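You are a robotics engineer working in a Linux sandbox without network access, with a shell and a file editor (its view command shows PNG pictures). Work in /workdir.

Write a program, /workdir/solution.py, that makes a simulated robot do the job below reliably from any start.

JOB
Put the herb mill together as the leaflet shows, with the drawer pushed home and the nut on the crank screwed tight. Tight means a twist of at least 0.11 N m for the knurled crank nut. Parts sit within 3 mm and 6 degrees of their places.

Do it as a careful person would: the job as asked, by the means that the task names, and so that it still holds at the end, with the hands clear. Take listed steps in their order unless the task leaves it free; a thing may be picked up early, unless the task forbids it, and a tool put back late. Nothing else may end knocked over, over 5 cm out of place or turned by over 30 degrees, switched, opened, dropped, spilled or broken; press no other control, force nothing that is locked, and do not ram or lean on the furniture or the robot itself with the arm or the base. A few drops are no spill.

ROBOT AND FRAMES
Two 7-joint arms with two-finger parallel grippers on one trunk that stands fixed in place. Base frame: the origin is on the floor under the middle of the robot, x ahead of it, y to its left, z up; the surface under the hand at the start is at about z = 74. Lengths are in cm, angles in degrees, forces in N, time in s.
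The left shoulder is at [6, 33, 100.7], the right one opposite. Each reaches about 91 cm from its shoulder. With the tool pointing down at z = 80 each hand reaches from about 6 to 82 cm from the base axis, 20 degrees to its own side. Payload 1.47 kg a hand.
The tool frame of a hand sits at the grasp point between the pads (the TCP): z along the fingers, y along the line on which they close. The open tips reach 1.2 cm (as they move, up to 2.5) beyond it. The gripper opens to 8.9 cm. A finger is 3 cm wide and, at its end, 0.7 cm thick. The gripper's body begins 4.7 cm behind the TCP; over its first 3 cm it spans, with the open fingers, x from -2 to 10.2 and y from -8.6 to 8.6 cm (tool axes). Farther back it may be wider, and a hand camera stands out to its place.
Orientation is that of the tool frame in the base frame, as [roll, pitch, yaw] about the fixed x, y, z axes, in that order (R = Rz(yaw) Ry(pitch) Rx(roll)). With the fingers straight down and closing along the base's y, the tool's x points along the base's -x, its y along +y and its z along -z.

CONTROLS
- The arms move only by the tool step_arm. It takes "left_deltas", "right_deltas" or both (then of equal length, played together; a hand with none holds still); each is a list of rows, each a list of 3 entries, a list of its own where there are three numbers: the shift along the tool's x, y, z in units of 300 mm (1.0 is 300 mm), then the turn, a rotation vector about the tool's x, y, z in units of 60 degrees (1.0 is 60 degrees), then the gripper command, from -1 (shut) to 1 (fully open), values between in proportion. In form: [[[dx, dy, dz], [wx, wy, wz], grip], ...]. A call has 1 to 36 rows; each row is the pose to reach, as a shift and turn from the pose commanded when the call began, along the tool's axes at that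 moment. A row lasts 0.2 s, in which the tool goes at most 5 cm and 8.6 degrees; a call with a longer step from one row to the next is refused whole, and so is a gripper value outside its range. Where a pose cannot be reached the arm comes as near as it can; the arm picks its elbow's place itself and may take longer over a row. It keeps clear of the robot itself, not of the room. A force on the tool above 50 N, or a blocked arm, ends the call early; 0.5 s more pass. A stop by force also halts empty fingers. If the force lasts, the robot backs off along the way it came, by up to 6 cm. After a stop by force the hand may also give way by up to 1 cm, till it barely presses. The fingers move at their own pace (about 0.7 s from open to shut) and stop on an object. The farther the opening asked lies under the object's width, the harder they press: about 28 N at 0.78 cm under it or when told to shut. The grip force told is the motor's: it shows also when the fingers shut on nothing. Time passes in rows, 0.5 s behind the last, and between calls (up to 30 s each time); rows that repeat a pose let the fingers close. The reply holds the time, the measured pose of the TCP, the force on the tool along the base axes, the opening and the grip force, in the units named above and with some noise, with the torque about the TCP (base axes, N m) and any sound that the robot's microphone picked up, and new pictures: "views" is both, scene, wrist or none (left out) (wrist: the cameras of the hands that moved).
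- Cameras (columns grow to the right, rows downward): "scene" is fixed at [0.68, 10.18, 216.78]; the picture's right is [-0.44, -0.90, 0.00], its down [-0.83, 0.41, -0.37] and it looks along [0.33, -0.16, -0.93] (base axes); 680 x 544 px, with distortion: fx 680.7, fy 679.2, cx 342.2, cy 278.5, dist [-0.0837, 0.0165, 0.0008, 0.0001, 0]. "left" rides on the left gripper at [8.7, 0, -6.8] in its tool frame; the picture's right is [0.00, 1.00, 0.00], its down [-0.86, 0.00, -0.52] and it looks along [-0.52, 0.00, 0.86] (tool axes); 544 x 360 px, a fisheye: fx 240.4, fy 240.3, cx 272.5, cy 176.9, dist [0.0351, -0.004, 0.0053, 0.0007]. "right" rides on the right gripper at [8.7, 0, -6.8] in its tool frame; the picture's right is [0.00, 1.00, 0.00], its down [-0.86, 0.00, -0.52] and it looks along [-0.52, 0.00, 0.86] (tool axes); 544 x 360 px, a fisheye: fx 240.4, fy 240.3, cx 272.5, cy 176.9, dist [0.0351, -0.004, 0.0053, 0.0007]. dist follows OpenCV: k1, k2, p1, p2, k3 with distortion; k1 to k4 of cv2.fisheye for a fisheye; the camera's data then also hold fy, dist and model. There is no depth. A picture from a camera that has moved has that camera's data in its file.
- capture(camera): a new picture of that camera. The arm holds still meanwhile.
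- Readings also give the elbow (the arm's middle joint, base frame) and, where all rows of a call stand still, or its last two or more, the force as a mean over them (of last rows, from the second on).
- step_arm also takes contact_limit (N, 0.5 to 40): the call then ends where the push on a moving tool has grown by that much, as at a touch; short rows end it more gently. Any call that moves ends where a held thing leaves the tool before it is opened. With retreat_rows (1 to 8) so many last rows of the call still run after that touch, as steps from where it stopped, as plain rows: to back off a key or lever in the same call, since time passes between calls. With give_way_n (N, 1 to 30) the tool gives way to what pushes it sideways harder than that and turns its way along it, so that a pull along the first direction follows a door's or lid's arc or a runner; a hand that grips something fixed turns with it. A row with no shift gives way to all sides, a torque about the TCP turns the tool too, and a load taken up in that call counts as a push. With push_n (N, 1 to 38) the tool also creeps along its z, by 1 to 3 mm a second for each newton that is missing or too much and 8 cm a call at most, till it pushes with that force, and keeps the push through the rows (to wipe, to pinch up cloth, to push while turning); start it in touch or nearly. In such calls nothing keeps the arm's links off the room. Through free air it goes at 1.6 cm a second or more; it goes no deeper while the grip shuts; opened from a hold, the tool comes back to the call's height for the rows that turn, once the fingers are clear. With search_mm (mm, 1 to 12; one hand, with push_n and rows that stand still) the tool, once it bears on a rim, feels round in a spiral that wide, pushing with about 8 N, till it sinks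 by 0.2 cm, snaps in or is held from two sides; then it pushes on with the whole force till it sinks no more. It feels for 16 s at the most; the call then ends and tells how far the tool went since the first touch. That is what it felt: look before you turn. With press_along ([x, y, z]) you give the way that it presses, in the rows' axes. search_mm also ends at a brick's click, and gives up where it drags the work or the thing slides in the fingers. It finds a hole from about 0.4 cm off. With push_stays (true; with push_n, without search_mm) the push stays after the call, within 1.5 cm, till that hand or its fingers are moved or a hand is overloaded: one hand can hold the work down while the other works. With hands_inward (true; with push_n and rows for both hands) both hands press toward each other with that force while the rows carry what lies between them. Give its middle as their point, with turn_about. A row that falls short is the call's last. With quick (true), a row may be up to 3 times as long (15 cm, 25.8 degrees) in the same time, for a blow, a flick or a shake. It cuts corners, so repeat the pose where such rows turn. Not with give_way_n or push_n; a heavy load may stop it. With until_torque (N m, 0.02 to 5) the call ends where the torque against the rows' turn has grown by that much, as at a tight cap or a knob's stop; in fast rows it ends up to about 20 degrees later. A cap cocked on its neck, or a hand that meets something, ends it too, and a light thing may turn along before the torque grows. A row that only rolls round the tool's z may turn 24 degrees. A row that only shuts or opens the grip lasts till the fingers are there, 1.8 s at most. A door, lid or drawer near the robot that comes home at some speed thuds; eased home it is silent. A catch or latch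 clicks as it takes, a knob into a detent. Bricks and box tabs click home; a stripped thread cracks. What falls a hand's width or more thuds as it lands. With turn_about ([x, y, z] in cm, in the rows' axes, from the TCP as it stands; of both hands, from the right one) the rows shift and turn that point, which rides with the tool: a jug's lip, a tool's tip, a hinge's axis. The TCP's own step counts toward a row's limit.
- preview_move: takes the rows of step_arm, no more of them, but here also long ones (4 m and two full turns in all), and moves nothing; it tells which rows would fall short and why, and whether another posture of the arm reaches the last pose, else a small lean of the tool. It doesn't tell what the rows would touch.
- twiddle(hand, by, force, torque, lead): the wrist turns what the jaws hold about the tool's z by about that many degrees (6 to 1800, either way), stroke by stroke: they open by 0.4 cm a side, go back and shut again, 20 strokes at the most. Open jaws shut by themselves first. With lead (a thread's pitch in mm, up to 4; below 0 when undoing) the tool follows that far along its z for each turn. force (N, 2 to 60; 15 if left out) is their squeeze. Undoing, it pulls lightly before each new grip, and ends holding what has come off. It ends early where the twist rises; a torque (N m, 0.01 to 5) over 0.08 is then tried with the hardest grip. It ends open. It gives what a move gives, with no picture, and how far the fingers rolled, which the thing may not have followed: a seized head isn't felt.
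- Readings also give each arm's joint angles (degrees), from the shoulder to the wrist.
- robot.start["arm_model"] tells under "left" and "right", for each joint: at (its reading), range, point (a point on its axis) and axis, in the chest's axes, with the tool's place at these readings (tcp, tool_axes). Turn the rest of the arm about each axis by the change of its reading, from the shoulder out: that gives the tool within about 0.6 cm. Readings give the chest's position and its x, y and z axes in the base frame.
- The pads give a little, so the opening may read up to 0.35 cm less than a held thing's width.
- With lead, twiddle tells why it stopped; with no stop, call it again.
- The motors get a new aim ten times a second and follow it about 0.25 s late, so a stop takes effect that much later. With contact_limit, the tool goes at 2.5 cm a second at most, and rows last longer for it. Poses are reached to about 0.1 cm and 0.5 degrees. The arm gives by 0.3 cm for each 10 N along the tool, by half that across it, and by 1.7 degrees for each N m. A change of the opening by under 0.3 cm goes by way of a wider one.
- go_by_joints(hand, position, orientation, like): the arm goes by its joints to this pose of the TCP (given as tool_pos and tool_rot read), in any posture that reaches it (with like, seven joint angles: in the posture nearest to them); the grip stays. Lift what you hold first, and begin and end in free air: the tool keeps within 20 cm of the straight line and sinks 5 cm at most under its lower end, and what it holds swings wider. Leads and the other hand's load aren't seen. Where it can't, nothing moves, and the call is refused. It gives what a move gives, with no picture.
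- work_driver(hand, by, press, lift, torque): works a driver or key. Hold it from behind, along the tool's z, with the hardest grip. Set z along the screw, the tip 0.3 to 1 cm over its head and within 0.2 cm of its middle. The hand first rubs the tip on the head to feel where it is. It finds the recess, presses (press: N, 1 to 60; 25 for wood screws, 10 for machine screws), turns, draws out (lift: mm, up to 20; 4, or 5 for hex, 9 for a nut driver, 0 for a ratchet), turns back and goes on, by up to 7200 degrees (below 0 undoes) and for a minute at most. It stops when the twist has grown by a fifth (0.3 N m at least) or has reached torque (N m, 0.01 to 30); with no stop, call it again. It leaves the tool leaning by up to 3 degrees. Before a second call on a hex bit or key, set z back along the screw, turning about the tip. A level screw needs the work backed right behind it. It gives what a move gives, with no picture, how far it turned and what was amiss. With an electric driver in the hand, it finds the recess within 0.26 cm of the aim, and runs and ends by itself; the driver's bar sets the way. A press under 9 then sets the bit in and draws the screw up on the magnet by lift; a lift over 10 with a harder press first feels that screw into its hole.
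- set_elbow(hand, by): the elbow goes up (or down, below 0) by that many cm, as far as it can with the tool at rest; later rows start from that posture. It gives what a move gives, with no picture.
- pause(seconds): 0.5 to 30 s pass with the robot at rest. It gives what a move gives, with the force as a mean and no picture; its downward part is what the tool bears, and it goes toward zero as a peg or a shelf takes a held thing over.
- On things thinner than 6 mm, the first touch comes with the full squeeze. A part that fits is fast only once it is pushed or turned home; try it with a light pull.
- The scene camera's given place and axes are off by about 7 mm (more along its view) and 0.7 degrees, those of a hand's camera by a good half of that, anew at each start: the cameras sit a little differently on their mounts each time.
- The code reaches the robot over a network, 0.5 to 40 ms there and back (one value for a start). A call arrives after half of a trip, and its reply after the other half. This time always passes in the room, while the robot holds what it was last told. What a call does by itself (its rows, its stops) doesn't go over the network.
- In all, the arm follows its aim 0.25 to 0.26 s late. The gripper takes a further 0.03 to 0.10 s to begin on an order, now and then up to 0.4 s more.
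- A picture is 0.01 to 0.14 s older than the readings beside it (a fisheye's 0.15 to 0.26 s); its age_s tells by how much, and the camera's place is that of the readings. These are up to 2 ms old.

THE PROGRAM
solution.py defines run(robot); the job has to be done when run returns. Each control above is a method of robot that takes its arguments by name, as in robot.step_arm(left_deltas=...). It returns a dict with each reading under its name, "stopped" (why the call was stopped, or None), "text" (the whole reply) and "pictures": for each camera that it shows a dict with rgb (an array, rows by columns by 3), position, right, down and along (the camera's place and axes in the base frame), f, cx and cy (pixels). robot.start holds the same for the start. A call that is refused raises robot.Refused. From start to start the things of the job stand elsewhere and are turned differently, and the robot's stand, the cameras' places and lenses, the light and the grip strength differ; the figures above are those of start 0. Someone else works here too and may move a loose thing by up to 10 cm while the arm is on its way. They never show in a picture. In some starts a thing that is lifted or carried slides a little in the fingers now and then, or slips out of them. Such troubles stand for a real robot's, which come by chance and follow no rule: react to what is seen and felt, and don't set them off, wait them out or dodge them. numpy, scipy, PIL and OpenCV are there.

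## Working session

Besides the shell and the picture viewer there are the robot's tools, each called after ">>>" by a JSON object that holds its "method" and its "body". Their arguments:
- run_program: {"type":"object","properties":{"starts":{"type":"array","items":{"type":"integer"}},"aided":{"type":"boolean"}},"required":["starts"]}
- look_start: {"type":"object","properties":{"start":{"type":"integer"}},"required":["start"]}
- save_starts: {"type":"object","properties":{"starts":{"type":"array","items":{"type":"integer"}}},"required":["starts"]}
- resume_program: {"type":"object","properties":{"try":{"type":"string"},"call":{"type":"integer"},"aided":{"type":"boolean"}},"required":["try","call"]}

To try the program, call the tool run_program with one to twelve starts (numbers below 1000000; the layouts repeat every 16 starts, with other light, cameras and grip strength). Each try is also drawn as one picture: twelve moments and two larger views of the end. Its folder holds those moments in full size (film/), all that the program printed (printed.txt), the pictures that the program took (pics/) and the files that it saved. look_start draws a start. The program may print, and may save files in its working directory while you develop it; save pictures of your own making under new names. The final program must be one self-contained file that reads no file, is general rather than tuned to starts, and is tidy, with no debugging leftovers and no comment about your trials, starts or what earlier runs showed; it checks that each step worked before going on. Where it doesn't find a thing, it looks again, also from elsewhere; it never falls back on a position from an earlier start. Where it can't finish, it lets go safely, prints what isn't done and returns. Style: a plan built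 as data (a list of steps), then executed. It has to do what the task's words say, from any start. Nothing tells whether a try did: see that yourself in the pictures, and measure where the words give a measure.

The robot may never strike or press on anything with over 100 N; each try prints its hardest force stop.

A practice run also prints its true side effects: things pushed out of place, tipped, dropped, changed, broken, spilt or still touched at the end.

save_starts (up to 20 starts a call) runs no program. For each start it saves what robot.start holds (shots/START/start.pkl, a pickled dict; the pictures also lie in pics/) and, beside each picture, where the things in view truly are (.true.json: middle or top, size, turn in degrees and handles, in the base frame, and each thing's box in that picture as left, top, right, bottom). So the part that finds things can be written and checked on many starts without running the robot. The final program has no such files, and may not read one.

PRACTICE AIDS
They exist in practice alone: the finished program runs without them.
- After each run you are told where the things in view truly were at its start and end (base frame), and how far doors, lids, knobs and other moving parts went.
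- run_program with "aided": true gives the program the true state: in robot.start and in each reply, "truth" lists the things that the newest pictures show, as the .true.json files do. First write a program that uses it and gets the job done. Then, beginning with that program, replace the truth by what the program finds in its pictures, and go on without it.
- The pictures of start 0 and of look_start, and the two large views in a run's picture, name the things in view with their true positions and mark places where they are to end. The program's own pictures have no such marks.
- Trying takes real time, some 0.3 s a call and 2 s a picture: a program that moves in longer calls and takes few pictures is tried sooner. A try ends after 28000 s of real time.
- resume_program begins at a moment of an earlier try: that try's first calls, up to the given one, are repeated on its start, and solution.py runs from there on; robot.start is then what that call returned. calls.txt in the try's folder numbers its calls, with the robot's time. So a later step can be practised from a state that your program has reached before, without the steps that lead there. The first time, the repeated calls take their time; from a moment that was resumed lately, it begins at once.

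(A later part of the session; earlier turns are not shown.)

```bash
cd /workdir && wc -l src/*.py && cat build.sh && cat src/7_job.py
```

```text
   105 src/1_core.py
   119 src/2_shapes.py
   128 src/2b_parts.py
   228 src/3_vision.py
   130 src/3b_hunt.py
   140 src/4_arms.py
   259 src/5_scene.py
   307 src/6_planning.py
   713 src/7_job.py
  2129 total
#!/bin/bash
cd /workdir
cat src/1_core.py src/2_shapes.py src/2b_parts.py src/3_vision.py src/3b_hunt.py src/4_arms.py src/5_scene.py src/6_planning.py src/7_job.py > solution.py
[ "$1" = dev ] && cat dev/harness.py $2 >> solution.py
python3 -c "import ast;ast.parse(open('solution.py').read())" && wc -l solution.py


# ------------------------------------------------------------------------------------------ job

STATIONS = ((48, 42, 37), (68, 42, 34), (68, 15, 34), (48, 15, 37))
MORE_STATIONS = ((42, 28, 40), (58, 50, 34), (58, 28, 32), (78, 28, 32), (58, 13, 32))
WIGGLES = [np.zeros(3)] + [radius * towards(angle) for radius, step in ((0.13, 90), (0.27, 60)) for angle in range(0, 360, step)]
NOWHERE = np.zeros(GRID, bool)
PITCH, THREAD_START, TIGHT = 0.125, 0.82, 0.15
STROKE, CRANK_END = 170, 3.5


class Job:
    """The skills that the plan is made of. Each raises Setback when its own check fails."""

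    def __init__(self, robot):
        self.robot, self.arms, self.scene = robot, Arms(robot), Scene()
        self.mounts = {hand: MOUNT for hand in HANDS}
        self.calibrated = False
        self.held = None

    # moving

    def travel(self, goals, opening=None):
        """Takes hands to poses, over whatever is in between."""
        heights, paths = self.scene.ceiling(), {}
        for hand, goal in goals.items():
            carrying = self.held is not None and self.held.hand == hand
            clouds = [hand_cloud(round(self.arms.width(hand), 1))]
            if carrying:
                clouds.append(self.held.cloud())
            elif opening is not None:
                self.arms.grip[hand] = opening
                clouds.append(hand_cloud(opening))
            paths[hand] = plan_route(heights, hand, self.arms.sweep(hand, goal), np.vstack(clouds), carrying)
        stopped = self.arms.play(paths)
        self.check_hold()
        if stopped:
            raise Setback(f"a move ended early: {stopped}")
        for hand in goals:
            self.arms.tuck_elbow(hand)

    def park(self, hand):
        if norm(origin(self.arms.aim[hand]) - origin(REST[hand])) > 1:
            self.travel({hand: REST[hand]})
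            self.arms.straighten(hand)

    def bring(self, hand, goal, opening=None):
        """One hand goes to work while the other keeps out of its way."""
        self.park(OTHER[hand])
        if self.held is None and self.arms.winding(hand) > 60:
            self.park(hand)
        self.travel({hand: goal}, opening)

    def descend(self, hand, goal, opening, complaint):
        """Brings an empty hand over a pose and feels its way down to it."""
        self.bring(hand, shift(z=HOVER) @ goal, opening)
        if self.arms.move(hand, goal, step=0.5, contact_limit=4):
            self.arms.nudge(hand, HOVER * UP)
            raise Setback(complaint)

    def check_hold(self):
        """Notices when the held part has dropped, or hangs from the fingers by something else."""
        grasp, arms, scene = self.held, self.arms, self.scene
        if grasp is None or abs(arms.width(grasp.hand) - grasp.grip.width) < 0.5:
            return
        scene.lose(grasp.name, arms.pose(grasp.hand) @ inverse(grasp.tool))
        tips = place(arms.pose(grasp.hand), (0, 0, tip(0)))
        if SPINDLE in scene.seated and norm(tips - place(scene.pose(SPINDLE), (0, 0, 10))) < 4:
            self.release(2 * HOVER)
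            raise Setback(f"the {grasp.name} slipped out of the fingers round the spindle")
        arms.set_grip(grasp.hand, 0)
        width = arms.width(grasp.hand)
        if width < 0.15:
            self.held = None
            raise Setback(f"the {grasp.name} slipped out of the fingers")
        grasp.grip, grasp.sag = replace(grasp.grip, width=width, opening=min(width + 3, FULL_OPENING)), 8
        raise Setback(f"the {grasp.name} hangs askew in the fingers")

    def release(self, rise=HOVER):
        hand, grip = self.held.hand, self.held.grip
        self.held = None
        self.arms.set_grip(hand, min(grip.opening, grip.width + 1.6))
        self.arms.nudge(hand, rise * UP, step=2, hold=1)

    # looking

    def shoot(self, hand):
        picture = self.robot.capture(camera=hand)["pictures"][hand]
        return View(picture, hand, self.arms.pose(hand), self.arms.width(hand), self.mounts)

    def look(self, hand, target, distance, subject, **wish):
        self.bring(hand, plan_viewpoint(self.scene, hand, target, distance, subject, **wish), FULL_OPENING)
        return self.shoot(hand)

    def look_around(self, hand, target, subject, offset=0):
        """Close views of a point from the left, the front and the right."""
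        wishes = (85 - offset, 10), (offset, 45), (-85 + offset, 10)
        return [self.look(hand, target, 22, subject, turned=turned, lean=lean) for turned, lean in wishes]

    def tour(self, stations):
        """Both cameras look straight down on the table from a few places, mirrored left and right."""
        views, heights = [], self.scene.ceiling()
        for x, y, height in stations:
            goals = {hand: aimed(np.array([x, y * SIDE[hand], TABLE]), height, pointing(0, leaning(31, 0))) for hand in HANDS}
            rises = {hand: lift_needed(heights, goal, hand_cloud(FULL_OPENING)) + TRAVEL_GAP for hand, goal in goals.items()}
            goals = {hand: shift(z=max(rises[hand], 0)) @ goal for hand, goal in goals.items() if rises[hand] < 10}
            if goals:
                self.travel(goals, FULL_OPENING)
            views += [self.shoot(hand) for hand in goals]
        return views

    def survey(self):
        """Finds the body and all loose parts anew; what is missed is sought from other places."""
        scene, views = self.scene, []
        scene.complete = False
        for stations in (STATIONS, MORE_STATIONS):
            for hand in HANDS:
                self.park(hand)
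            views += self.tour(stations)
            scene.map_table(views)
            body = scene.search_body(views)
            missing = [BODY]
            if body is not None:
                moved = inverse(scene.poses.get(BODY, body)) @ body
                if not self.calibrated or norm(origin(moved)) > 0.7 or norm(turn_of(moved)) > 6:
                    self.study_body(body, views)
                    scene.map_table(views)
                missing = scene.find_parts(views)
                if stations is MORE_STATIONS or set(missing) <= set(scene.fallen):
                    missing = [name for name in missing if not self.track_down(name, views)]
            if not missing:
                scene.complete = True
                return
        raise Setback(f"not found: {', '.join(missing)}")

    def study_body(self, body, earlier=()):
        """Measures the body from all round. The first time, this also calibrates both cameras."""
        scene, views = self.scene, list(earlier)
        scene.poses[BODY] = body
        for hand in HANDS:
            views += self.look_around(hand, origin(body) + 6 * UP, scene.mill())
        if self.calibrated:
            body, support = scene.measure(BODY, views, body, (1, 1, 0, 0, 0, 5), (20, 12, 8, 5, 3, 2, 2))
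        else:
            self.mounts.update({hand: MOUNT for hand in HANDS})
            for chosen, reaches in ((earlier, (8, 5, 3)), (views, (8, 5, 3, 2, 2))):
                body, support = fit(chosen, SHAPES[BODY], body, (1, 1, 0, 0, 0, 5), reaches, mount_slack=6 * [0.4])
        if support < 0.45:
            raise Setback("the body does not match what the cameras see")
        scene.poses[BODY] = body
        if not self.calibrated:
            self.find_mouth(views)
            self.calibrated = True

    def find_mouth(self, views):
        """The notches of the collar give the body's x axis, and the label on its front tells which way."""
        body = self.scene.best_turn(BODY, views, self.scene.pose(BODY), [])
        body = self.scene.pose(BODY) @ turn(z=90 * round(wrap(yaw_of(body) - yaw_of(self.scene.pose(BODY))) / 90))
        target = min((place(body, (0, y, 8)) for y in (16, -16)), key=lambda point: point[0])
        views = [*views, self.look(nearest_hand(target), target, 20, [BODY])]
        faces = [body, body @ turn(z=180)]
        evidence = [label_evidence(views, face) for face in faces]
        if abs(evidence[0] - evidence[1]) < 0.01:
            raise Setback("the front of the body cannot be made out")
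        self.scene.poses[BODY] = faces[int(np.argmax(evidence))]

    def update(self, name, views, reaches=(5, 3, 2, 2)):
        """Measures a loose part again. Returns whether it is still about where it was."""
        before = self.scene.pose(name)
        if not is_flat(before):
            return self.scene.measure(name, views, before, NEAR, (3, 2))[1] > 0.33
        pose, support = self.scene.measure(name, views, before, FLAT, reaches)
        if support < 0.4:
            return False
        if name == RING:
            pose = self.scene.best_turn(RING, views, pose, self.scene.things([RING]))
        self.scene.poses[name] = pose if name != SPINDLE else shift(*origin(pose) - origin(before)) @ before
        return True

    def track_down(self, name, views):
        """Looks for a part wherever the views hint at it, and where it fell."""
        scene, tried = self.scene, []
        points = scene.suspects(name, views)
        points[1:1] = [scene.fallen[name]] if name in scene.fallen else []
        for point in points:
            if len(tried) < 3 and all(norm((point - other)[:2]) > 4 for other in tried):
                tried.append(point)
                if self.examine(name, point):
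                    return True
        return False

    def examine(self, name, point):
        """Makes out from several sides how a part near a point lies. Returns whether it is there."""
        scene, views, radius = self.scene, [], 10
        scene.forget(name)
        point = np.r_[point[:2], min(point[2], scene.heights(0.25)[cells_of(point)] + 6)]
        for count in range(3):
            hand = nearest_hand(point)
            with suppress(Setback):
                views += self.look_around(OTHER[hand] if count == 1 and abs(point[1]) < 12 else hand, point, [], 30 * count)
            hits = scene.hunt(name, views[-6:], point, radius) if views else []
            if hits and hits[0][0] > 0.05:
                score, support, pose = hits[0]
                middle = place(pose, SHAPES[name].middle)
                if norm(middle - point) < 3 and score > 0.15 and support > 0.5:
                    self.accept(name, pose)
                    return True
                point, radius = middle, 5
        return False

    def accept(self, name, pose):
        scene = self.scene
        scene.poses[name] = pose
        scene.fallen.pop(name, None)
        if name != NUT and norm(origin(pose) - origin(seats_of(name, scene.pose(BODY))[0])) < 0.3 and tilt_of(pose) < 10:
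            scene.seat(name, pose)

    def glance(self, name):
        """Looks at a part and checks that neither it nor one of its neighbours has been moved."""
        scene = self.scene
        middle = place(scene.pose(name), SHAPES[name].middle)
        if name in scene.fallen or not is_flat(scene.pose(name)):
            if not self.examine(name, middle):
                raise Setback(f"the {name} is no longer where it was")
            return
        view = self.look(nearest_hand(middle), middle, 25, [name])
        others = [other for other in scene.poses if other != name and scene.in_plain_sight(other, view)]
        if not self.update(name, [view], (8, 5, 3, 2)) or any(
                scene.measure(other, [view], scene.pose(other), FREE, (3, 2))[1] < 0.33 for other in others):
            raise Setback("something has been moved")

    def check_seat(self, name, view, seat):
        """Measures a part on the mill and checks that it is down in its seat."""
        scene = self.scene
        slack = 0.12, 0.12, 0.5, 2, 8 if name == CRANK else 2, 4
        pose, support = scene.measure(name, [view], seat, slack, pivot=seat)
        gap = pose[2, 3] - seat[2, 3]
        if support < 0.35 or gap > PARTS[name].last_gap + 0.15:
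            scene.forget(name)
            scene.lose(name, seat)
            raise Setback(f"the {name} is not in its seat")
        scene.seat(name, shift(z=-gap) @ pose)
        if SPINDLE in scene.seated:
            upright = scene.pose(SPINDLE)
            pose, support = scene.measure(SPINDLE, [view], upright, (0.02, 0.02, 0.02, 1.5, 1.5, 0), pivot=upright)
            if support > 0.3:
                scene.seat(SPINDLE, pose)

    # taking and putting

    def pick(self, name, goals, fitting):
        """Takes a part for one of the goals. Returns False if no grasp suits."""
        scene, arms = self.scene, self.arms
        for _ in range(3):
            grasp = plan_grasp(scene, name, goals, fitting)
            if grasp is None:
                return False
            hand, before = grasp.hand, scene.pose(name)
            self.bring(hand, shift(z=HOVER) @ before @ grasp.tool, grasp.grip.opening)
            if not self.update(name, [self.shoot(hand)], (8, 5, 3, 2, 2)):
                raise Setback(f"the {name} is no longer where it was")
            change = inverse(before) @ scene.pose(name)
            if norm(origin(change)) < 0.4 and norm(turn_of(change)) < 8:
                break
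        else:
            raise Setback(f"the {name} cannot be pinned down")
        tool = scene.pose(name) @ grasp.tool
        arms.move(hand, shift(z=HOVER - 1) @ tool)
        if arms.move(hand, tool, step=0.5, contact_limit=5) and norm(origin(arms.pose(hand)) - origin(tool)) > 0.3:
            arms.nudge(hand, HOVER * UP)
            raise Setback(f"the fingers met something on their way to the {name}")
        arms.home_in(hand, tool, (0, 0, tip(grasp.grip.width)))
        arms.set_grip(hand, 0)
        self.held = grasp
        if abs(arms.width(hand) - grasp.grip.width) > 0.35:
            self.release()
            raise Setback(f"the fingers missed the {name}")
        scene.forget(name)
        return True

    def check_in_hand(self):
        """Measures how the held part sits in the fingers. A change too small for a slide counts only in part."""
        grasp = self.held
        view = self.shoot(grasp.hand)
        pose, pads = view.tool @ inverse(grasp.tool), view.tool @ shift(z=tip(grasp.grip.width) - 0.5)
        trials = [self.scene.measure(grasp.name, [view], shift(z=-sag) @ pose, (0.3, 0.03, 0.4, 0.5, 5, 0.5),
                                     (7, 4, 3, 2, 2), pads) for sag in (0, 0.5)]
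        seen, support = max(trials, key=lambda trial: trial[1])
        if support < 0.4:
            raise Setback(f"the {grasp.name} has shifted in the fingers")
< truncated lines 308-407 >
...spindle(self, seat):
        """A seat moved sideways to where the top of the spindle has been seen."""
        top = place(self.scene.pose(SPINDLE), (0, 0, 12.5))
        return shift(*(top - origin(seat))[:2]) @ seat

    # the steps of the plan

    def make_room(self):
        """Brings the body to where both hands reach it and clears the table in front of its mouth."""
        scene = self.scene
        for _ in range(12):
            body = scene.pose(BODY)
            site, push = plan_site(scene)
            area = work_area(body, site)
            crowd = in_the_way(scene, area, [SPINDLE] if push else [SPINDLE, DRAWER])
            if crowd:
                self.glance(crowd[0])
                self.set_aside(crowd[0], site, area | (norm(CELLS - origin(site)) < 19))
            elif push:
                self.draw_body(site, *push)
            else:
                return
        raise Setback("the body is not yet within reach")

    def draw_body(self, site, hand, start, end):
        arms = self.arms
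        self.descend(hand, start, PUSH_OPENING, "the fingers did not get behind the body")
        stopped = arms.move(hand, end, step=0.6)
        back = origin(start) - origin(end)
        for goal in 2 * [shift(*2.2 * back / norm(back)) @ arms.aim[hand]]:
            arms.move(hand, goal, step=1)
        arms.nudge(hand, HOVER * UP)
        self.scene.poses[BODY] = site
        if stopped:
            raise Setback(f"drawing the body ended early: {stopped}")
        self.study_body(site)

    def slide_drawer_in(self):
        scene, arms = self.scene, self.arms
        self.make_room()
        self.fetch(DRAWER, lambda: seats_of(DRAWER, scene.pose(BODY)))
        if in_the_way(scene, self.runway(), [SPINDLE]):
            raise Setback("something lies in front of the mouth")
        seat, hand = self.present() @ shift(z=0.06), self.held.hand
        self.insert(seat @ shift(y=-8.4), 0.9)
        deep = seat @ shift(y=-DRAWER_RELEASE) @ self.held.tool
        for _ in range(3):
            left = (origin(deep) - origin(arms.pose(hand))) @ seat[:3, 1]
            if left > 0.5:
                arms.nudge(hand, left * seat[:3, 1], step=0.3, give_way_n=1.5, contact_limit=10)
                self.check_hold()
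        left = (origin(deep) - origin(arms.pose(hand))) @ seat[:3, 1]
        if left > 1:
            arms.nudge(hand, (left - 7) * seat[:3, 1], step=0.5, give_way_n=1.5)
            raise Setback("the drawer jams")
        scene.seat(DRAWER, seat @ shift(y=-DRAWER_RELEASE - left, z=-0.06))
        self.release()

    def push_drawer_home(self):
        """Shut fingers push on the knob till the drawer stops."""
        scene, arms = self.scene, self.arms
        body = scene.pose(BODY)
        home = seats_of(DRAWER, body)[0]
        options = [(hand, pointing(yaw_of(body) + yaw)) for hand in HANDS for yaw in (-90, 90)]
        heights, cloud = scene.heights(0.75, scene.mill()), hand_cloud(0.0)
        for hand, down in sorted(options, key=lambda option: norm(origin(arms.aim[option[0]]) - origin(home))):
            start, end = (shift(*place(pose, (0, y, 3.7))) @ down for pose, y in ((scene.pose(DRAWER), -8.3), (home, -7.55)))
            if all(reachable(hand, pose) and lift_needed(heights, pose, cloud) < 0 for pose in (start, end)):
                break
        else:
            raise Setback("no hand gets behind the knob")
        self.descend(hand, start, 0.0, "the fingers did not get behind the knob")
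        for limit in (8, 12):
            arms.move(hand, shift(*0.8 * body[:3, 1]) @ end, step=0.3, contact_limit=limit)
            left = (origin(end) - origin(arms.pose(hand))) @ body[:3, 1]
            if left < 0.2:
                break
        arms.nudge(hand, -1.5 * body[:3, 1])
        arms.nudge(hand, (HOVER + 2) * UP)
        scene.seat(DRAWER, home @ shift(y=-max(left, 0)))
        view = self.look(hand, place(home, (0, -7, 3)), 20, scene.mill())
        pose, support = scene.measure(DRAWER, [view], scene.pose(DRAWER), (0.1, 0.5, 0.05, 0.3, 0.3, 0.3), pivot=home)
        if support < 0.35 or origin(inverse(home) @ pose)[1] < -0.25:
            raise Setback("the drawer is not home")

    def mount(self, name):
        """Puts a part on the mill from above."""
        scene, part = self.scene, PARTS[name]
        if name in scene.seated:
            return
        self.fetch(name, lambda: self.crank_seats() if name == CRANK else seats_of(name, scene.pose(BODY)))
        seat, hand = self.present(), self.held.hand
        if name == COVER:
            self.insert(self.over_spindle(seat) @ shift(z=2), part.lead_in - 2)
            self.insert(seat, 1.0)
        else:
            seat = self.over_spindle(seat) if name == CRANK else seat
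            self.insert(seat, part.lead_in)
        placed = self.arms.pose(hand) @ inverse(self.held.tool)
        seat = standing(*origin(placed)[:2], yaw_of(placed), seat[2, 3])
        scene.seat(name, seat)
        self.release(max(TABLE + 23 - self.arms.aim[hand][2, 3], HOVER))
        self.check_seat(name, self.shoot(hand), seat @ turn(y=8) if name == CRANK else seat)

    def crank_seats(self):
        """The crank goes on the square in any turn that leaves room for the finger that will block it."""
        body = self.scene.pose(BODY)
        seats = seats_of(CRANK, standing(*origin(body)[:2], yaw_of(self.scene.pose(SPINDLE))))
        return [seat for seat in seats if abs(wrap(yaw_of(seat) - BLOCKER_BEARINGS[0])) > 40]

    def stroke_start(self, point):
        return bearing("right", point) + 58

    def start_nut(self):
        """Sets the nut on the thread, turns it on and pulls lightly to feel that it has caught."""
        scene, arms = self.scene, self.arms
        self.fetch(NUT, lambda: seats_of(NUT, scene.pose(BODY)))
        grasp = self.held
        grasp.goal = grasp.goal @ turn(z=self.stroke_start(origin(grasp.goal)) - yaw_of(grasp.goal @ grasp.tool))
        entry = self.over_spindle(self.present()) @ shift(z=THREAD_START)
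        self.insert(entry, 0.9)
        for _ in range(2):
            arms.move("right", arms.aim["right"] @ turn(z=STROKE / 2), push_n=3)
        down = arms.aim["right"]
        caught = arms.nudge("right", 0.45 * UP, step=0.1, contact_limit=2)
        self.check_hold()
        if not caught:
            arms.nudge("right", 2 * UP)
            raise Setback("the nut has not caught the thread")
        arms.move("right", down)
        scene.seat(NUT, standing(*origin(down @ inverse(grasp.tool))[:2], z=entry[2, 3] - PITCH * STROKE / 360))
        self.release()

    def find_crank(self):
        """Looks down on the mill and measures where the crank points and where the nut is."""
        scene = self.scene
        view = self.look("right", origin(scene.pose(CRANK)), 19, scene.mill())
        hub = origin(scene.pose(CRANK))
        starts = [shift(*hub) @ turn(z=yaw) @ turn(y=tilt_of(scene.pose(CRANK))) for yaw in range(0, 360, 10)]
        rough = max(starts, key=lambda pose: scene.measure(CRANK, [view], pose, (0, 0, 0, 0, 3, 5), (6, 3), pose)[1])
        pose, support = scene.measure(CRANK, [view], rough, (0.2, 0.2, 0.05, 1, 5, 5), (6, 4, 3, 2), rough)
        if support < 0.4:
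            raise Setback("the crank is not to be seen on the mill")
        scene.seat(CRANK, pose)
        pose, support = scene.measure(NUT, [view], scene.pose(NUT), (0.2, 0.2, 0.05, 0, 0, 0))
        if support < 0.4:
            raise Setback("the nut is not to be seen on the spindle")
        scene.seat(NUT, pose)

    def reach_for_nut(self):
        nut, grip = origin(self.scene.pose(NUT)), PARTS[NUT].grips[0]
        tool = shift(*nut) @ grip.tool(self.stroke_start(nut))
        self.travel({"right": shift(z=HOVER) @ tool}, grip.opening)
        if self.arms.move("right", tool, step=0.5, contact_limit=4):
            self.arms.nudge("right", HOVER * UP)
            raise Setback("the fingers met something on their way to the nut")
        self.arms.home_in("right", tool)
        return tool

    def stroke(self, tool, angle, sink, **options):
        """Takes the nut afresh at the start of the wrist's range and turns it clockwise."""
        arms, grip = self.arms, PARTS[NUT].grips[0]
        if angle_between(arms.aim["right"][:3, 0], tool[:3, 0]) > 2:
            arms.set_grip("right", grip.width + 0.9)
            arms.move("right", tool, swing=22)
        arms.set_grip("right", 0)
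        if abs(arms.width("right") - grip.width) > 0.35:
            raise Setback("the fingers missed the nut")
        return arms.move("right", shift(z=-sink) @ tool @ turn(z=angle), **options)

    def leave_nut(self):
        self.arms.set_grip("right", PARTS[NUT].grips[0].opening)
        self.arms.nudge("right", (HOVER + 2) * UP)

    def tighten_nut(self):
        """The left hand holds a finger in the way of the crank's knob while the right one screws."""
        scene, arms = self.scene, self.arms
        self.find_crank()
        axis, crank = origin(scene.pose(BODY)), yaw_of(scene.pose(CRANK))
        side = next(angle for angle in BLOCKER_BEARINGS if abs(wrap(crank - angle)) > 29)
        blocker = shift(*axis + 5.5 * towards(side) + 19.6 * UP) @ pointing(side, leaning(70, side + 180)) @ shift(z=-tip(0))
        outside = shift(*12 * towards(side) + 2 * UP) @ blocker
        self.park("right")
        self.travel({"left": outside}, 0.0)
        try:
            if arms.move("left", blocker, step=1, contact_limit=4):
                raise Setback("the left hand met something on its way to the crank")
            tool = self.reach_for_nut()
            try:
                self.run_nut_down(tool)
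            finally:
                self.leave_nut()
        finally:
            arms.nudge("left", 0.5 * towards(side - 90))
            arms.move("left", outside, step=1.5)

    def run_nut_down(self, tool):
        scene, arms = self.scene, self.arms
        seat_level = TABLE + PARTS[NUT].seat[2]
        for _ in range(22):
            sink = np.clip(scene.pose(NUT)[2, 3] - seat_level, 0, PITCH * STROKE / 360)
            stopped = self.stroke(tool, STROKE, sink, swing=22, until_torque=0.1)
            if stopped:
                break
            tool = shift(z=-sink) @ tool
            scene.seat(NUT, shift(z=-sink) @ scene.pose(NUT))
        for _ in range(3):
            stopped = arms.twiddle("right", by=720, force=15, torque=TIGHT, lead=10 * PITCH)
            if "torque asked" in str(stopped):
                scene.seat(NUT, standing(*origin(scene.pose(NUT))[:2], z=seat_level))
                scene.seat(CRANK, shift(*origin(scene.pose(CRANK))))
                return
        raise Setback("the nut does not get tight")

    def turn_crank(self):
        """Turns the crank, by the nut and in the tightening sense, to where the leaflet shows it."""
        scene = self.scene
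        for _ in range(5):
            self.find_crank()
            angle = wrap(yaw_of(scene.pose(CRANK)) - yaw_of(scene.pose(BODY)) - CRANK_END - 170) + 170
            if abs(angle) < 1.5:
                return
            tool = self.reach_for_nut()
            try:
                self.stroke(tool, min(angle, STROKE), 0, swing=8)
            finally:
                self.leave_nut()
        raise Setback("the crank does not point the right way")

    def inspect(self):
        """A last look at the finished mill."""
        scene = self.scene
        views = [self.look(hand, place(scene.pose(BODY), (0, 0, 14)), 24, scene.mill(), lean=lean)
                 for hand, lean in (("right", 5), ("left", 5))]
        for name in (HOPPER, COVER, CRANK, NUT):
            seat = seats_of(name, scene.pose(BODY))[0]
            pose, support = scene.measure(name, views, seat, (0.3, 0.3, 0.02, 2, 2, 5), pivot=seat)
            if support < 0.35 or norm(origin(pose) - origin(seat)) > 0.4:
                raise Setback(f"the {name} is not in its place")

    def clear_hands(self):
        for hand in HANDS:
            self.park(hand)

    # setbacks

    def recover(self):
        """Puts down what a hand still holds and looks at the whole table again."""
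        if self.held:
            self.unload()
        self.survey()

    def unload(self):
        grasp, scene = self.held, self.scene
        scene.poses[grasp.name] = self.arms.pose(grasp.hand) @ inverse(grasp.tool)
        spots = plan_spots(scene, grasp.name, scene.pose(BODY), self.runway())[grasp.hand]
        spots = [(cost, goal) for cost, goal in spots if not (grasp.sag and grasp.name == SPINDLE and is_flat(goal))]
        scene.forget(grasp.name)
        goals = (plan_goal(grasp, spots, scene.heights(0.75), False, tipping) for tipping in TIPPINGS)
        grasp.goal = next((goal for goal in goals if goal is not None), None)
        if grasp.goal is None:
            self.let_go()
        else:
            self.put_down()

    def let_go(self):
        """Lowers whatever is still held until it rests on something, and opens the hand."""
        if self.held:
            self.arms.nudge(self.held.hand, -30 * UP, step=0.5, contact_limit=3)
            self.scene.lose(self.held.name, self.arms.pose(self.held.hand) @ inverse(self.held.tool))
            self.release()


# ----------------------------------------------------------------------------------------- plan

@dataclass(frozen=True)
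class Step:
    task: str
    skill: object
    arguments: tuple = ()


PLAN = [
    Step("find the body and the parts", Job.survey),
    Step("slide the drawer into the body", Job.slide_drawer_in),
    Step("push the drawer home", Job.push_drawer_home),
    Step("seat the ring burr in the notches", Job.mount, (RING,)),
    Step("set the spindle through the ring", Job.mount, (SPINDLE,)),
    Step("put the hopper on", Job.mount, (HOPPER,)),
    Step("put the cover on", Job.mount, (COVER,)),
    Step("put the crank on the square", Job.mount, (CRANK,)),
    Step("start the nut on its thread", Job.start_nut),
    Step("screw the nut tight", Job.tighten_nut),
    Step("turn the crank to the side", Job.turn_crank),
    Step("check the finished mill", Job.inspect),
    Step("take the hands away", Job.clear_hands),
]
ATTEMPTS = 9


def attempt(job, step):
    """Does one step, looking again and repeating it after a setback. Returns whether it worked."""
    for count in range(ATTEMPTS):
        try:
            if count and step.skill is not Job.survey:
                job.recover()
            step.skill(job, *step.arguments)
            return True
        except (Setback, job.robot.Refused) as setback:
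            print(f"{step.task}: {setback}")
    return False


def run(robot):
    job = Job(robot)
    for index, step in enumerate(PLAN):
        if not attempt(job, step):
            print("Not done: " + "; ".join(left.task for left in PLAN[index:-1]))
            with suppress(Setback, robot.Refused):
                job.let_go()
                job.clear_hands()
            return
    print("The herb mill is put together.")
```

```bash
cd /workdir && cat src/5_scene.py
```

```text
# ---------------------------------------------------------------------------------------- scene

FLAT, FREE, NEAR = (0.5, 0.5, 0, 0, 0, 5), (0.5, 0.5, 0.4, 6, 6, 5), (0.03, 0.03, 0.02, 0.5, 0.5, 0.5)
SEARCH_ORDER = (SPINDLE, DRAWER, HOPPER, COVER, CRANK, RING, NUT)
LABEL = np.array([[[x, -5.47, z] for x in xs for z in (7.6, 7.95, 8.3)]
                  for xs in ((-3.1, -2, -1, 1, 2, 3.1), (-4.9, -4.6, -4.3, 4.3, 4.6, 4.9))])


def is_flat(pose):
    return tilt_of(pose) < 0.1


def stamp(heights, points):
    np.maximum.at(heights, cells_of(points), points[:, 2])


def area_of(points, margin=0.0):
    """The cells of the table under the convex hull of some points."""
    area = np.zeros(GRID, np.uint8)
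    cv2.fillConvexPoly(area, cv2.convexHull(np.stack(cells_of(points)[::-1], axis=-1).astype(np.int32)), 1)
    return cv2.dilate(area, disc(margin)) > 0


def label_evidence(views, body):
    """Above zero if the brass label that marks the front is on the -y face, below if that face is plain."""
    points, evidence = place(body, LABEL), 0.0
    for view in views:
        sight = origin(view.eye) - points.mean(axis=(0, 1))
        weight = 30 * (-(sight @ body[:3, 1]) / norm(sight) - 0.2) / norm(sight)
        if weight > 0 and view.shows(points.reshape(-1, 3)).all():
            colours = view.colours(view.project(points)).mean(axis=1)
            label, beside = colours @ [1, 1, -2] / (colours.sum(axis=1) + 30)
            evidence += weight * (label - beside - 0.06)
    return evidence


class Scene:
    """What has been seen of the table and the things on it."""

    def __init__(self):
        self.poses = {}
        self.seated = {}
        self.fallen = {}
        self.boards = []
        self.stand = None
        self.complete = False
        self.ground = np.full(GRID, TABLE, np.float32)
        self.table = np.ones(GRID, bool)
        self.bare = np.zeros(GRID, bool)

    def pose(self, name):
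        """Loose things are kept in the base frame, seated parts in the body's."""
        return self.poses[BODY] @ self.seated[name] if name in self.seated else self.poses[name]

    def seat(self, name, pose):
        self.poses.pop(name, None)
        self.seated[name] = inverse(self.poses[BODY]) @ pose

    def forget(self, name):
        self.poses.pop(name, None)
        self.seated.pop(name, None)

    def lose(self, name, pose):
        """Notes that a part lies in some unknown way near a pose."""
        self.fallen[name] = place(pose, SHAPES[name].middle)

    def loose(self):
        return [name for name in self.poses if name != BODY]

    def mill(self):
        return [BODY, *self.seated]

    def movable(self):
        """Everything but a spindle that waits in its stand: there is no other place to put that."""
        return [name for name in self.poses if name != SPINDLE] + list(self.seated)

    def things(self, without=()):
        things = [(SHAPES[name], self.pose(name)) for name in [*self.poses, *self.seated] if name not in without]
        return things if self.stand is None else things + [(STAND, self.stand)]

    def heights(self, margin, without=()):
        """The top of everything on the table, widened by a margin."""
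        heights = self.ground.copy()
        for shape, pose in self.things(without):
            stamp(heights, place(pose, shape.skin(0.2)))
        return cv2.dilate(heights, disc(margin))

    def ceiling(self):
        """What a travelling hand stays above. Parts not yet found may be anywhere."""
        return np.maximum(self.heights(2.0), np.float32(TABLE + (0 if self.complete else TALLEST_PART)))

    def map_table(self, views):
        """Finds the table top, the wall beside it, the leaflet and the two boards."""
        overview = Overview(views, [place(pose, shape.points) for shape, pose in self.things(self.loose())])
        foreign = overview.foreign()
        wood = cv2.morphologyEx(np.uint8(foreign < 0.3), cv2.MORPH_OPEN, disc(1))
        _, patches, sizes, _ = cv2.connectedComponentsWithStats(wood)
        if len(sizes) < 2:
            raise Setback("the table top is not in view")
        self.bare = patches == 1 + sizes[1:, cv2.CC_STAT_AREA].argmax()
        self.table = area_of(CELLS[self.bare])
        self.ground = np.full(GRID, TABLE, np.float32)
        self.map_wall()
        self.map_leaflet(overview, foreign)
        self.map_boards(overview)

    def map_boards(self, overview):
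        found = overview.search_shape(BOARD, [standing(0, 0, yaw) for yaw in range(0, 180, 3)], self.table, 2)
        self.boards = [fit(overview.views, BOARD, pose, FLAT, (4, 3, 2))[0] for score, pose in found if score > 0.5]
        for board in self.boards:
            outside = (np.abs(place(inverse(board), CELLS)) - BOARD.high)[..., :2].max(axis=-1)
            self.ground[outside < 0.1] = TABLE + BOARD_RIM
            self.ground[outside < -0.6] = TABLE + BOARD_FLOOR

    def map_wall(self):
        rows = np.flatnonzero((np.abs(CELLS[:, 0, 0] - 60) < 16) & self.table.any(axis=1))
        edge = np.polyfit(CELLS[rows, 0, 0], [CELLS[row, self.table[row], 1].max() for row in rows], 1)
        self.ground[CELLS[..., 1] > np.maximum(np.polyval(edge, CELLS[..., 0]), 56)] = TABLE + 40

    def map_leaflet(self, overview, foreign):
        """The leaflet stands behind the work and leans back. Its foot has wood in front and at both ends."""
        chart = np.pad(2 * foreign - 1, BORDER)
        sheet = [(x, y, 0) for x in (0.5, 1.5, 3) for y in range(-20, 21, 2)]
        around = [(-x, y, 0) for x, y, _ in sheet] + [(x, y, 0) for x in (-1, 0, 1) for y in (-23, -22, 22, 23)]
        opposite = -chart

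        def terms(pose):
            return [(chart, p[:2]) for p in place(pose, sheet)] + [(opposite, p[:2]) for p in place(pose, around)]

        allowed = self.table & (CELLS[..., 0] > 70)
        for score, foot in overview.search([standing(0, 0, yaw) for yaw in range(-20, 21, 2)], terms, allowed, 1):
            if score > 0.5:
                x, y, _ = np.moveaxis(place(inverse(foot), CELLS), -1, 0)
                under = (np.abs(y) < 22) & (x > -0.5)
                self.ground[under] = TABLE + np.minimum(2 * x[under] + 2, 27)

    def search_body(self, views):
        """Where the body roughly stands. Its turn is known up to quarter turns, unless it was seen before."""
        starts = [standing(0, 0, yaw) for yaw in range(0, 90, 5)]
        for score, body in Overview(views).search_shape(SHAPES[BODY], starts, self.table, 1):
            if score > 0.24:
                before = yaw_of(self.poses.get(BODY, body))
                return body @ turn(z=90 * round(wrap(before - yaw_of(body)) / 90))
        return None

    def best_turn(self, name, views, pose, covers):
        """Turns a nearly round thing about its axis till its small features match."""
        detail, turns = DETAILS[name]
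        trials = [fit(views, detail, pose @ turn(z=by), (0, 0, 0, 0, 0, 3), (2,),
                      [*covers, (SHAPES[name], pose @ turn(z=by))], pose) for by in turns]
        return max(trials, key=lambda trial: trial[1])[0]

    def measure(self, name, views, pose, slack, reaches=(5, 3, 2, 2), pivot=None, held=()):
        """Fits one thing to the views, minding what stands in front of it. Returns its pose and support."""
        covers = [(shape, at) for shape, at in [*self.things([name]), *held] if norm(origin(at) - origin(pose)) < 25]
        pivot = shift(*place(pose, SHAPES[name].middle)) if pivot is None else pivot
        return fit(views, SHAPES[name], pose, slack, reaches, covers, pivot)

    def in_plain_sight(self, name, view):
        """Whether a thing is near, seen from well above and not behind another."""
        points, eye = place(self.pose(name), SHAPES[name].points[::5]), origin(view.eye)
        sight = eye - points.mean(axis=0)
        seen = view.shows(points)
        for shape, at in self.things([name]):
            seen &= ~shape.hides(place(inverse(at), points), place(inverse(at), eye))
        return seen.mean() > 0.7 and norm(sight) < 40 and sight[2] > 0.65 * norm(sight)

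    def over_body(self):
        return area_of(place(self.pose(BODY), Box(5.45, 5.45, 0).corners()))

    def lay_flat(self, name, pose):
        """The pose in which a part stands on the table, a board or its stand."""
        ground = self.ground[cells_of(place(pose, SHAPES[name].middle))] - TABLE
        floor = STAND_FLOOR if name == SPINDLE else BOARD_FLOOR if ground > 0.4 else 0
        return standing(*origin(pose)[:2], yaw_of(pose), TABLE + floor)

    def clashes(self, name, pose):
        skin = place(pose, SHAPES[name].skin(0.4))
        return any(shape.holds(place(inverse(at), skin), 0.1).mean() > 0.03
                   for shape, at in self.things([name]) if shape is not STAND or name != SPINDLE)

    def match(self, name, views, pose):
        """Fits a part freely, and standing flat if that is as good. Returns (support, pose)."""
        middle = place(pose, [SHAPES[name].middle])
        views = sorted((view for view in views if view.shows(middle)[0]),
                       key=lambda view: norm(origin(view.eye) - middle[0]))[:4]
        if not views:
            return 0.0, pose
        pose, support = self.measure(name, views, pose, FREE, (4, 3, 2, 2))
        flat = self.lay_flat(name, pose)
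        if tilt_of(pose) < 15 and abs(pose[2, 3] - flat[2, 3]) < 1.5:
            level = tilt_of(pose) < 2.5 and abs(pose[2, 3] - flat[2, 3]) < 0.45
            flat, flat_support = self.measure(name, views, flat, FLAT, (2, 2))
            if flat_support > support - (0.15 if level else 0.05):
                return max(support, flat_support), flat
        return support, pose

    def find_part(self, name, overview, area, hints):
        """The best match for a part that stands about upright in an area, as (support, pose)."""
        shape = SHAPES[name]
        yaws = np.arange(0, 360, 80 / norm(shape.high - shape.low)) if name in (DRAWER, CRANK) else (0,)
        floors = (STAND_FLOOR,) if name == SPINDLE else (0, BOARD_FLOOR)
        starts = [lying(name, np.eye(4), 0, 0, yaw, TABLE + floor) for yaw in yaws for floor in floors]
        found = [pose for _, pose in overview.search_shape(shape, starts, area, 10) if not self.clashes(name, pose)]
        matches = [self.match(name, overview.views, pose) for pose in hints + found[:4]]
        return max(matches, key=lambda match: match[0], default=(0.0, None))

    def start_hunt(self, name, views):
        """Edges on the leaflet, the wall, the stand and the rims of the boards tell nothing about a lost part."""
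        rims = cv2.morphologyEx(self.ground, cv2.MORPH_GRADIENT, disc(0.25)) > 0.1
        dull = rims | (self.ground > TABLE + 2) | (cv2.erode(np.uint8(self.table), disc(2)) == 0)
        ignored = [np.c_[CELLS[dull][:, :2], np.minimum(self.ground[dull], TABLE + 27)]]
        ignored += [] if self.stand is None else [place(self.stand, STAND.skin(0.2))]
        strays = [Strays(view, self.things([name]), np.vstack(ignored)) for view in views]
        return Hunt(SHAPES[name], strays, self.heights(0.25, [name]))

    def suspects(self, name, views):
        """The few spots at which the views show most signs of something unknown."""
        hunt, density = self.start_hunt(name, views), np.zeros(GRID)
        area = self.table & (cv2.dilate(self.ground, disc(2)) < TABLE + 2)
        density[area] = hunt.density(area)
        peaks = np.argwhere((density == cv2.dilate(density, disc(5))) & (density > 0.01))
        peaks = sorted(map(tuple, peaks), key=lambda cell: -density[cell])[:3]
        return [np.r_[CELLS[cell][:2], hunt.heights[cell] + 1.5] for cell in peaks]

    def hunt(self, name, views, point, radius):
        """The likeliest poses of a part near a point, however it lies or leans, as (score, support, pose)."""
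        shape, things, hunt = SHAPES[name], self.things([name]), self.start_hunt(name, views)
        area = norm((CELLS - point)[..., :2]) < radius
        poses = hunt.search(area, [np.eye(4), *PARTS[name].fallen], 5)
        if self.over_body()[cells_of(point)]:
            poses += seats_of(name, self.pose(BODY))
        if name == RING:
            poses += [pose @ shift(z=2 * shape.middle[2]) @ UPSIDE_DOWN for pose in poses[:1]]
            poses = [self.best_turn(RING, views, self.match(RING, views, pose)[1], things) for pose in poses]
        matches = [self.match(name, views, pose) for pose in poses]
        return sorted(((hunt.score_of(pose), support, pose) for support, pose in matches), key=lambda hit: -hit[0])

    def square_with_board(self):
        """The spindle's square is too small to make out. In its stand it is taken to be square with the board."""
        x, y, z = origin(self.poses[SPINDLE])
        board = min(self.boards, key=lambda pose: norm(origin(pose) - (x, y, z)), default=np.eye(4))
        self.stand = self.poses[SPINDLE] = standing(x, y, yaw_of(board), z)

    def find_parts(self, views):
        """Finds the loose parts anew, but for those that fell. Returns the names of those not found."""
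        earlier = {name: self.poses.pop(name) for name in self.loose()}
        overview = Overview(views, [place(pose, shape.points) for shape, pose in self.things() if shape is not STAND])
        area = self.table & (self.ground < TABLE + 2) & ~self.over_body()
        sought = [name for name in SEARCH_ORDER if name not in self.seated]
        for name in (name for name in sought if name not in self.fallen):
            support, pose = self.find_part(name, overview, area, [earlier[name]] if name in earlier else [])
            if support > 0.5:
                self.poses[name] = pose
                if name == SPINDLE and is_flat(pose):
                    self.square_with_board()
        return [name for name in sought if name not in self.poses]
```

```bash
cd /workdir && sed -n 295,415p src/7_job.py
```

```text
        grasp.tool = inverse(seen) @ view.tool
        return view

    def insert(self, seat, lead_in):
        """Feels the held part into a seat, trying a little to each side whenever it lands on a rim."""
        arms, hand, tool, name = self.arms, self.held.hand, self.held.tool, self.held.name
        part = PARTS[name]
        lever, axis, gap = place(inverse(tool), part.nose), seat[:3, :3] @ part.way, lead_in
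        across = np.array([[1, 0, 0], np.cross(part.way, [1, 0, 0])])
        pattern = [shift(*wiggle[:2] @ across) for wiggle in WIGGLES]
        pattern[5:5] = [turn(z=by) for by in part.twists]
        tries, rim = list(pattern), lead_in
        while tries:
            offset = tries.pop(0)
            if gap > 1.6 and abs(yaw_of(offset)) > 0:
                continue
            goal = seat @ offset @ tool
            arms.home_in(hand, shift(*-gap * axis) @ goal, lever, axis)
            arms.move(hand, shift(*0.6 * axis) @ goal, step=0.25, contact_limit=3)
            self.check_hold()
            left = (origin(goal) - origin(arms.pose(hand))) @ axis
            if left < part.last_gap:
                return
            if left < rim - 0.8:
                seat, tries, rim = seat @ offset, pattern[1:], left
            gap = min(left + 0.35, lead_in)
            arms.nudge(hand, -0.4 * axis)
        arms.nudge(hand, -(lead_in + 1 - gap) * axis, step=0.5)
        raise Setback(f"the {name} does not go in")

    def put_down(self):
        """Sets the held part down at its goal on the table, or the spindle back in its stand."""
        grasp, arms = self.held, self.arms
        upright = tilt_of(grasp.goal) < 1
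        into_stand = grasp.name == SPINDLE and upright
        self.bring(grasp.hand, shift(z=grasp.sag + (4 if into_stand else 2.2)) @ grasp.goal @ grasp.tool)
        if into_stand:
            self.check_in_hand()
            self.insert(grasp.goal, 2.5)
        else:
            arms.move(grasp.hand, shift(z=-1) @ grasp.goal @ grasp.tool, step=0.3, contact_limit=3)
        self.scene.poses[grasp.name] = grasp.goal
        if not upright:
            self.scene.lose(grasp.name, grasp.goal)
        self.release()

    def set_aside(self, name, site, keep_out):
        """Moves a part to a bare spot, where it stands level and is easy to take."""
        if self.pick(name, plan_spots(self.scene, name, site, keep_out), fitting=False):
            self.put_down()
        else:
            self.shove(name)

    def shove(self, name):
        hand, start, end = plan_shove(self.scene, name)
        self.descend(hand, start, 0.0, f"the fingers did not get behind the {name}")
        self.arms.move(hand, end, step=0.5, contact_limit=8)
        way = origin(self.arms.pose(hand)) - origin(start)
        self.arms.nudge(hand, -way / max(norm(way), 1))
        self.arms.nudge(hand, HOVER * UP)
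        self.scene.poses[name] = shift(*0.8 * way[:2]) @ self.scene.pose(name)
        self.scene.lose(name, self.scene.pose(name))

    def runway(self):
        body = self.scene.pose(BODY)
        return NOWHERE if DRAWER in self.scene.seated else work_area(body, body)

    def fetch(self, name, seats):
        """Takes a part so that it can be fitted, setting it down once in between if need be."""
        scene = self.scene
        for _ in range(6):
            self.glance(name)
            goals = {hand: [(0, seat) for seat in seats()] for hand in hands_for(name)}
            if (is_flat(scene.pose(name)) or name == SPINDLE) and self.pick(name, goals, fitting=True):
                return
            self.set_aside(name, scene.pose(BODY), self.runway())
        raise Setback(f"the {name} cannot be taken the right way")

    def present(self):
        """Holds the part in front of its seat and measures it and the mill together. Returns the seat."""
        grasp, scene = self.held, self.scene
        self.bring(grasp.hand, approach_of(grasp.name, grasp.goal, True)[1] @ grasp.tool)
        planned, before = grasp.tool, scene.pose(BODY)
        view = self.check_in_hand()
        slide = inverse(planned) @ grasp.tool
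        if norm(turn_of(slide)) > 7 or norm(origin(slide)) > 1:
            raise Setback(f"the {grasp.name} has slid in the fingers")
        if view.shows(place(before, SHAPES[BODY].points)).mean() < 0.25:
            return grasp.goal
        held = [(SHAPES[grasp.name], view.tool @ inverse(grasp.tool))]
        body, support = scene.measure(BODY, [view], before, (0.2, 0.2, 0, 0, 0, 0.3), (4, 3, 2, 2), held=held)
        if support < 0.35:
            raise Setback("the body is no longer where it was")
        scene.poses[BODY] = body
        return body @ inverse(before) @ grasp.goal

    def over_spindle(self, seat):
        """A seat moved sideways to where the top of the spindle has been seen."""
        top = place(self.scene.pose(SPINDLE), (0, 0, 12.5))
        return shift(*(top - origin(seat))[:2]) @ seat

    # the steps of the plan

    def make_room(self):
        """Brings the body to where both hands reach it and clears the table in front of its mouth."""
        scene = self.scene
        for _ in range(12):
            body = scene.pose(BODY)
            site, push = plan_site(scene)
            area = work_area(body, site)
            crowd = in_the_way(scene, area, [SPINDLE] if push else [SPINDLE, DRAWER])
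            if crowd:
                self.glance(crowd[0])
                self.set_aside(crowd[0], site, area | (norm(CELLS - origin(site)) < 19))
            elif push:
                self.draw_body(site, *push)
            else:
                return
        raise Setback("the body is not yet within reach")

    def draw_body(self, site, hand, start, end):
```

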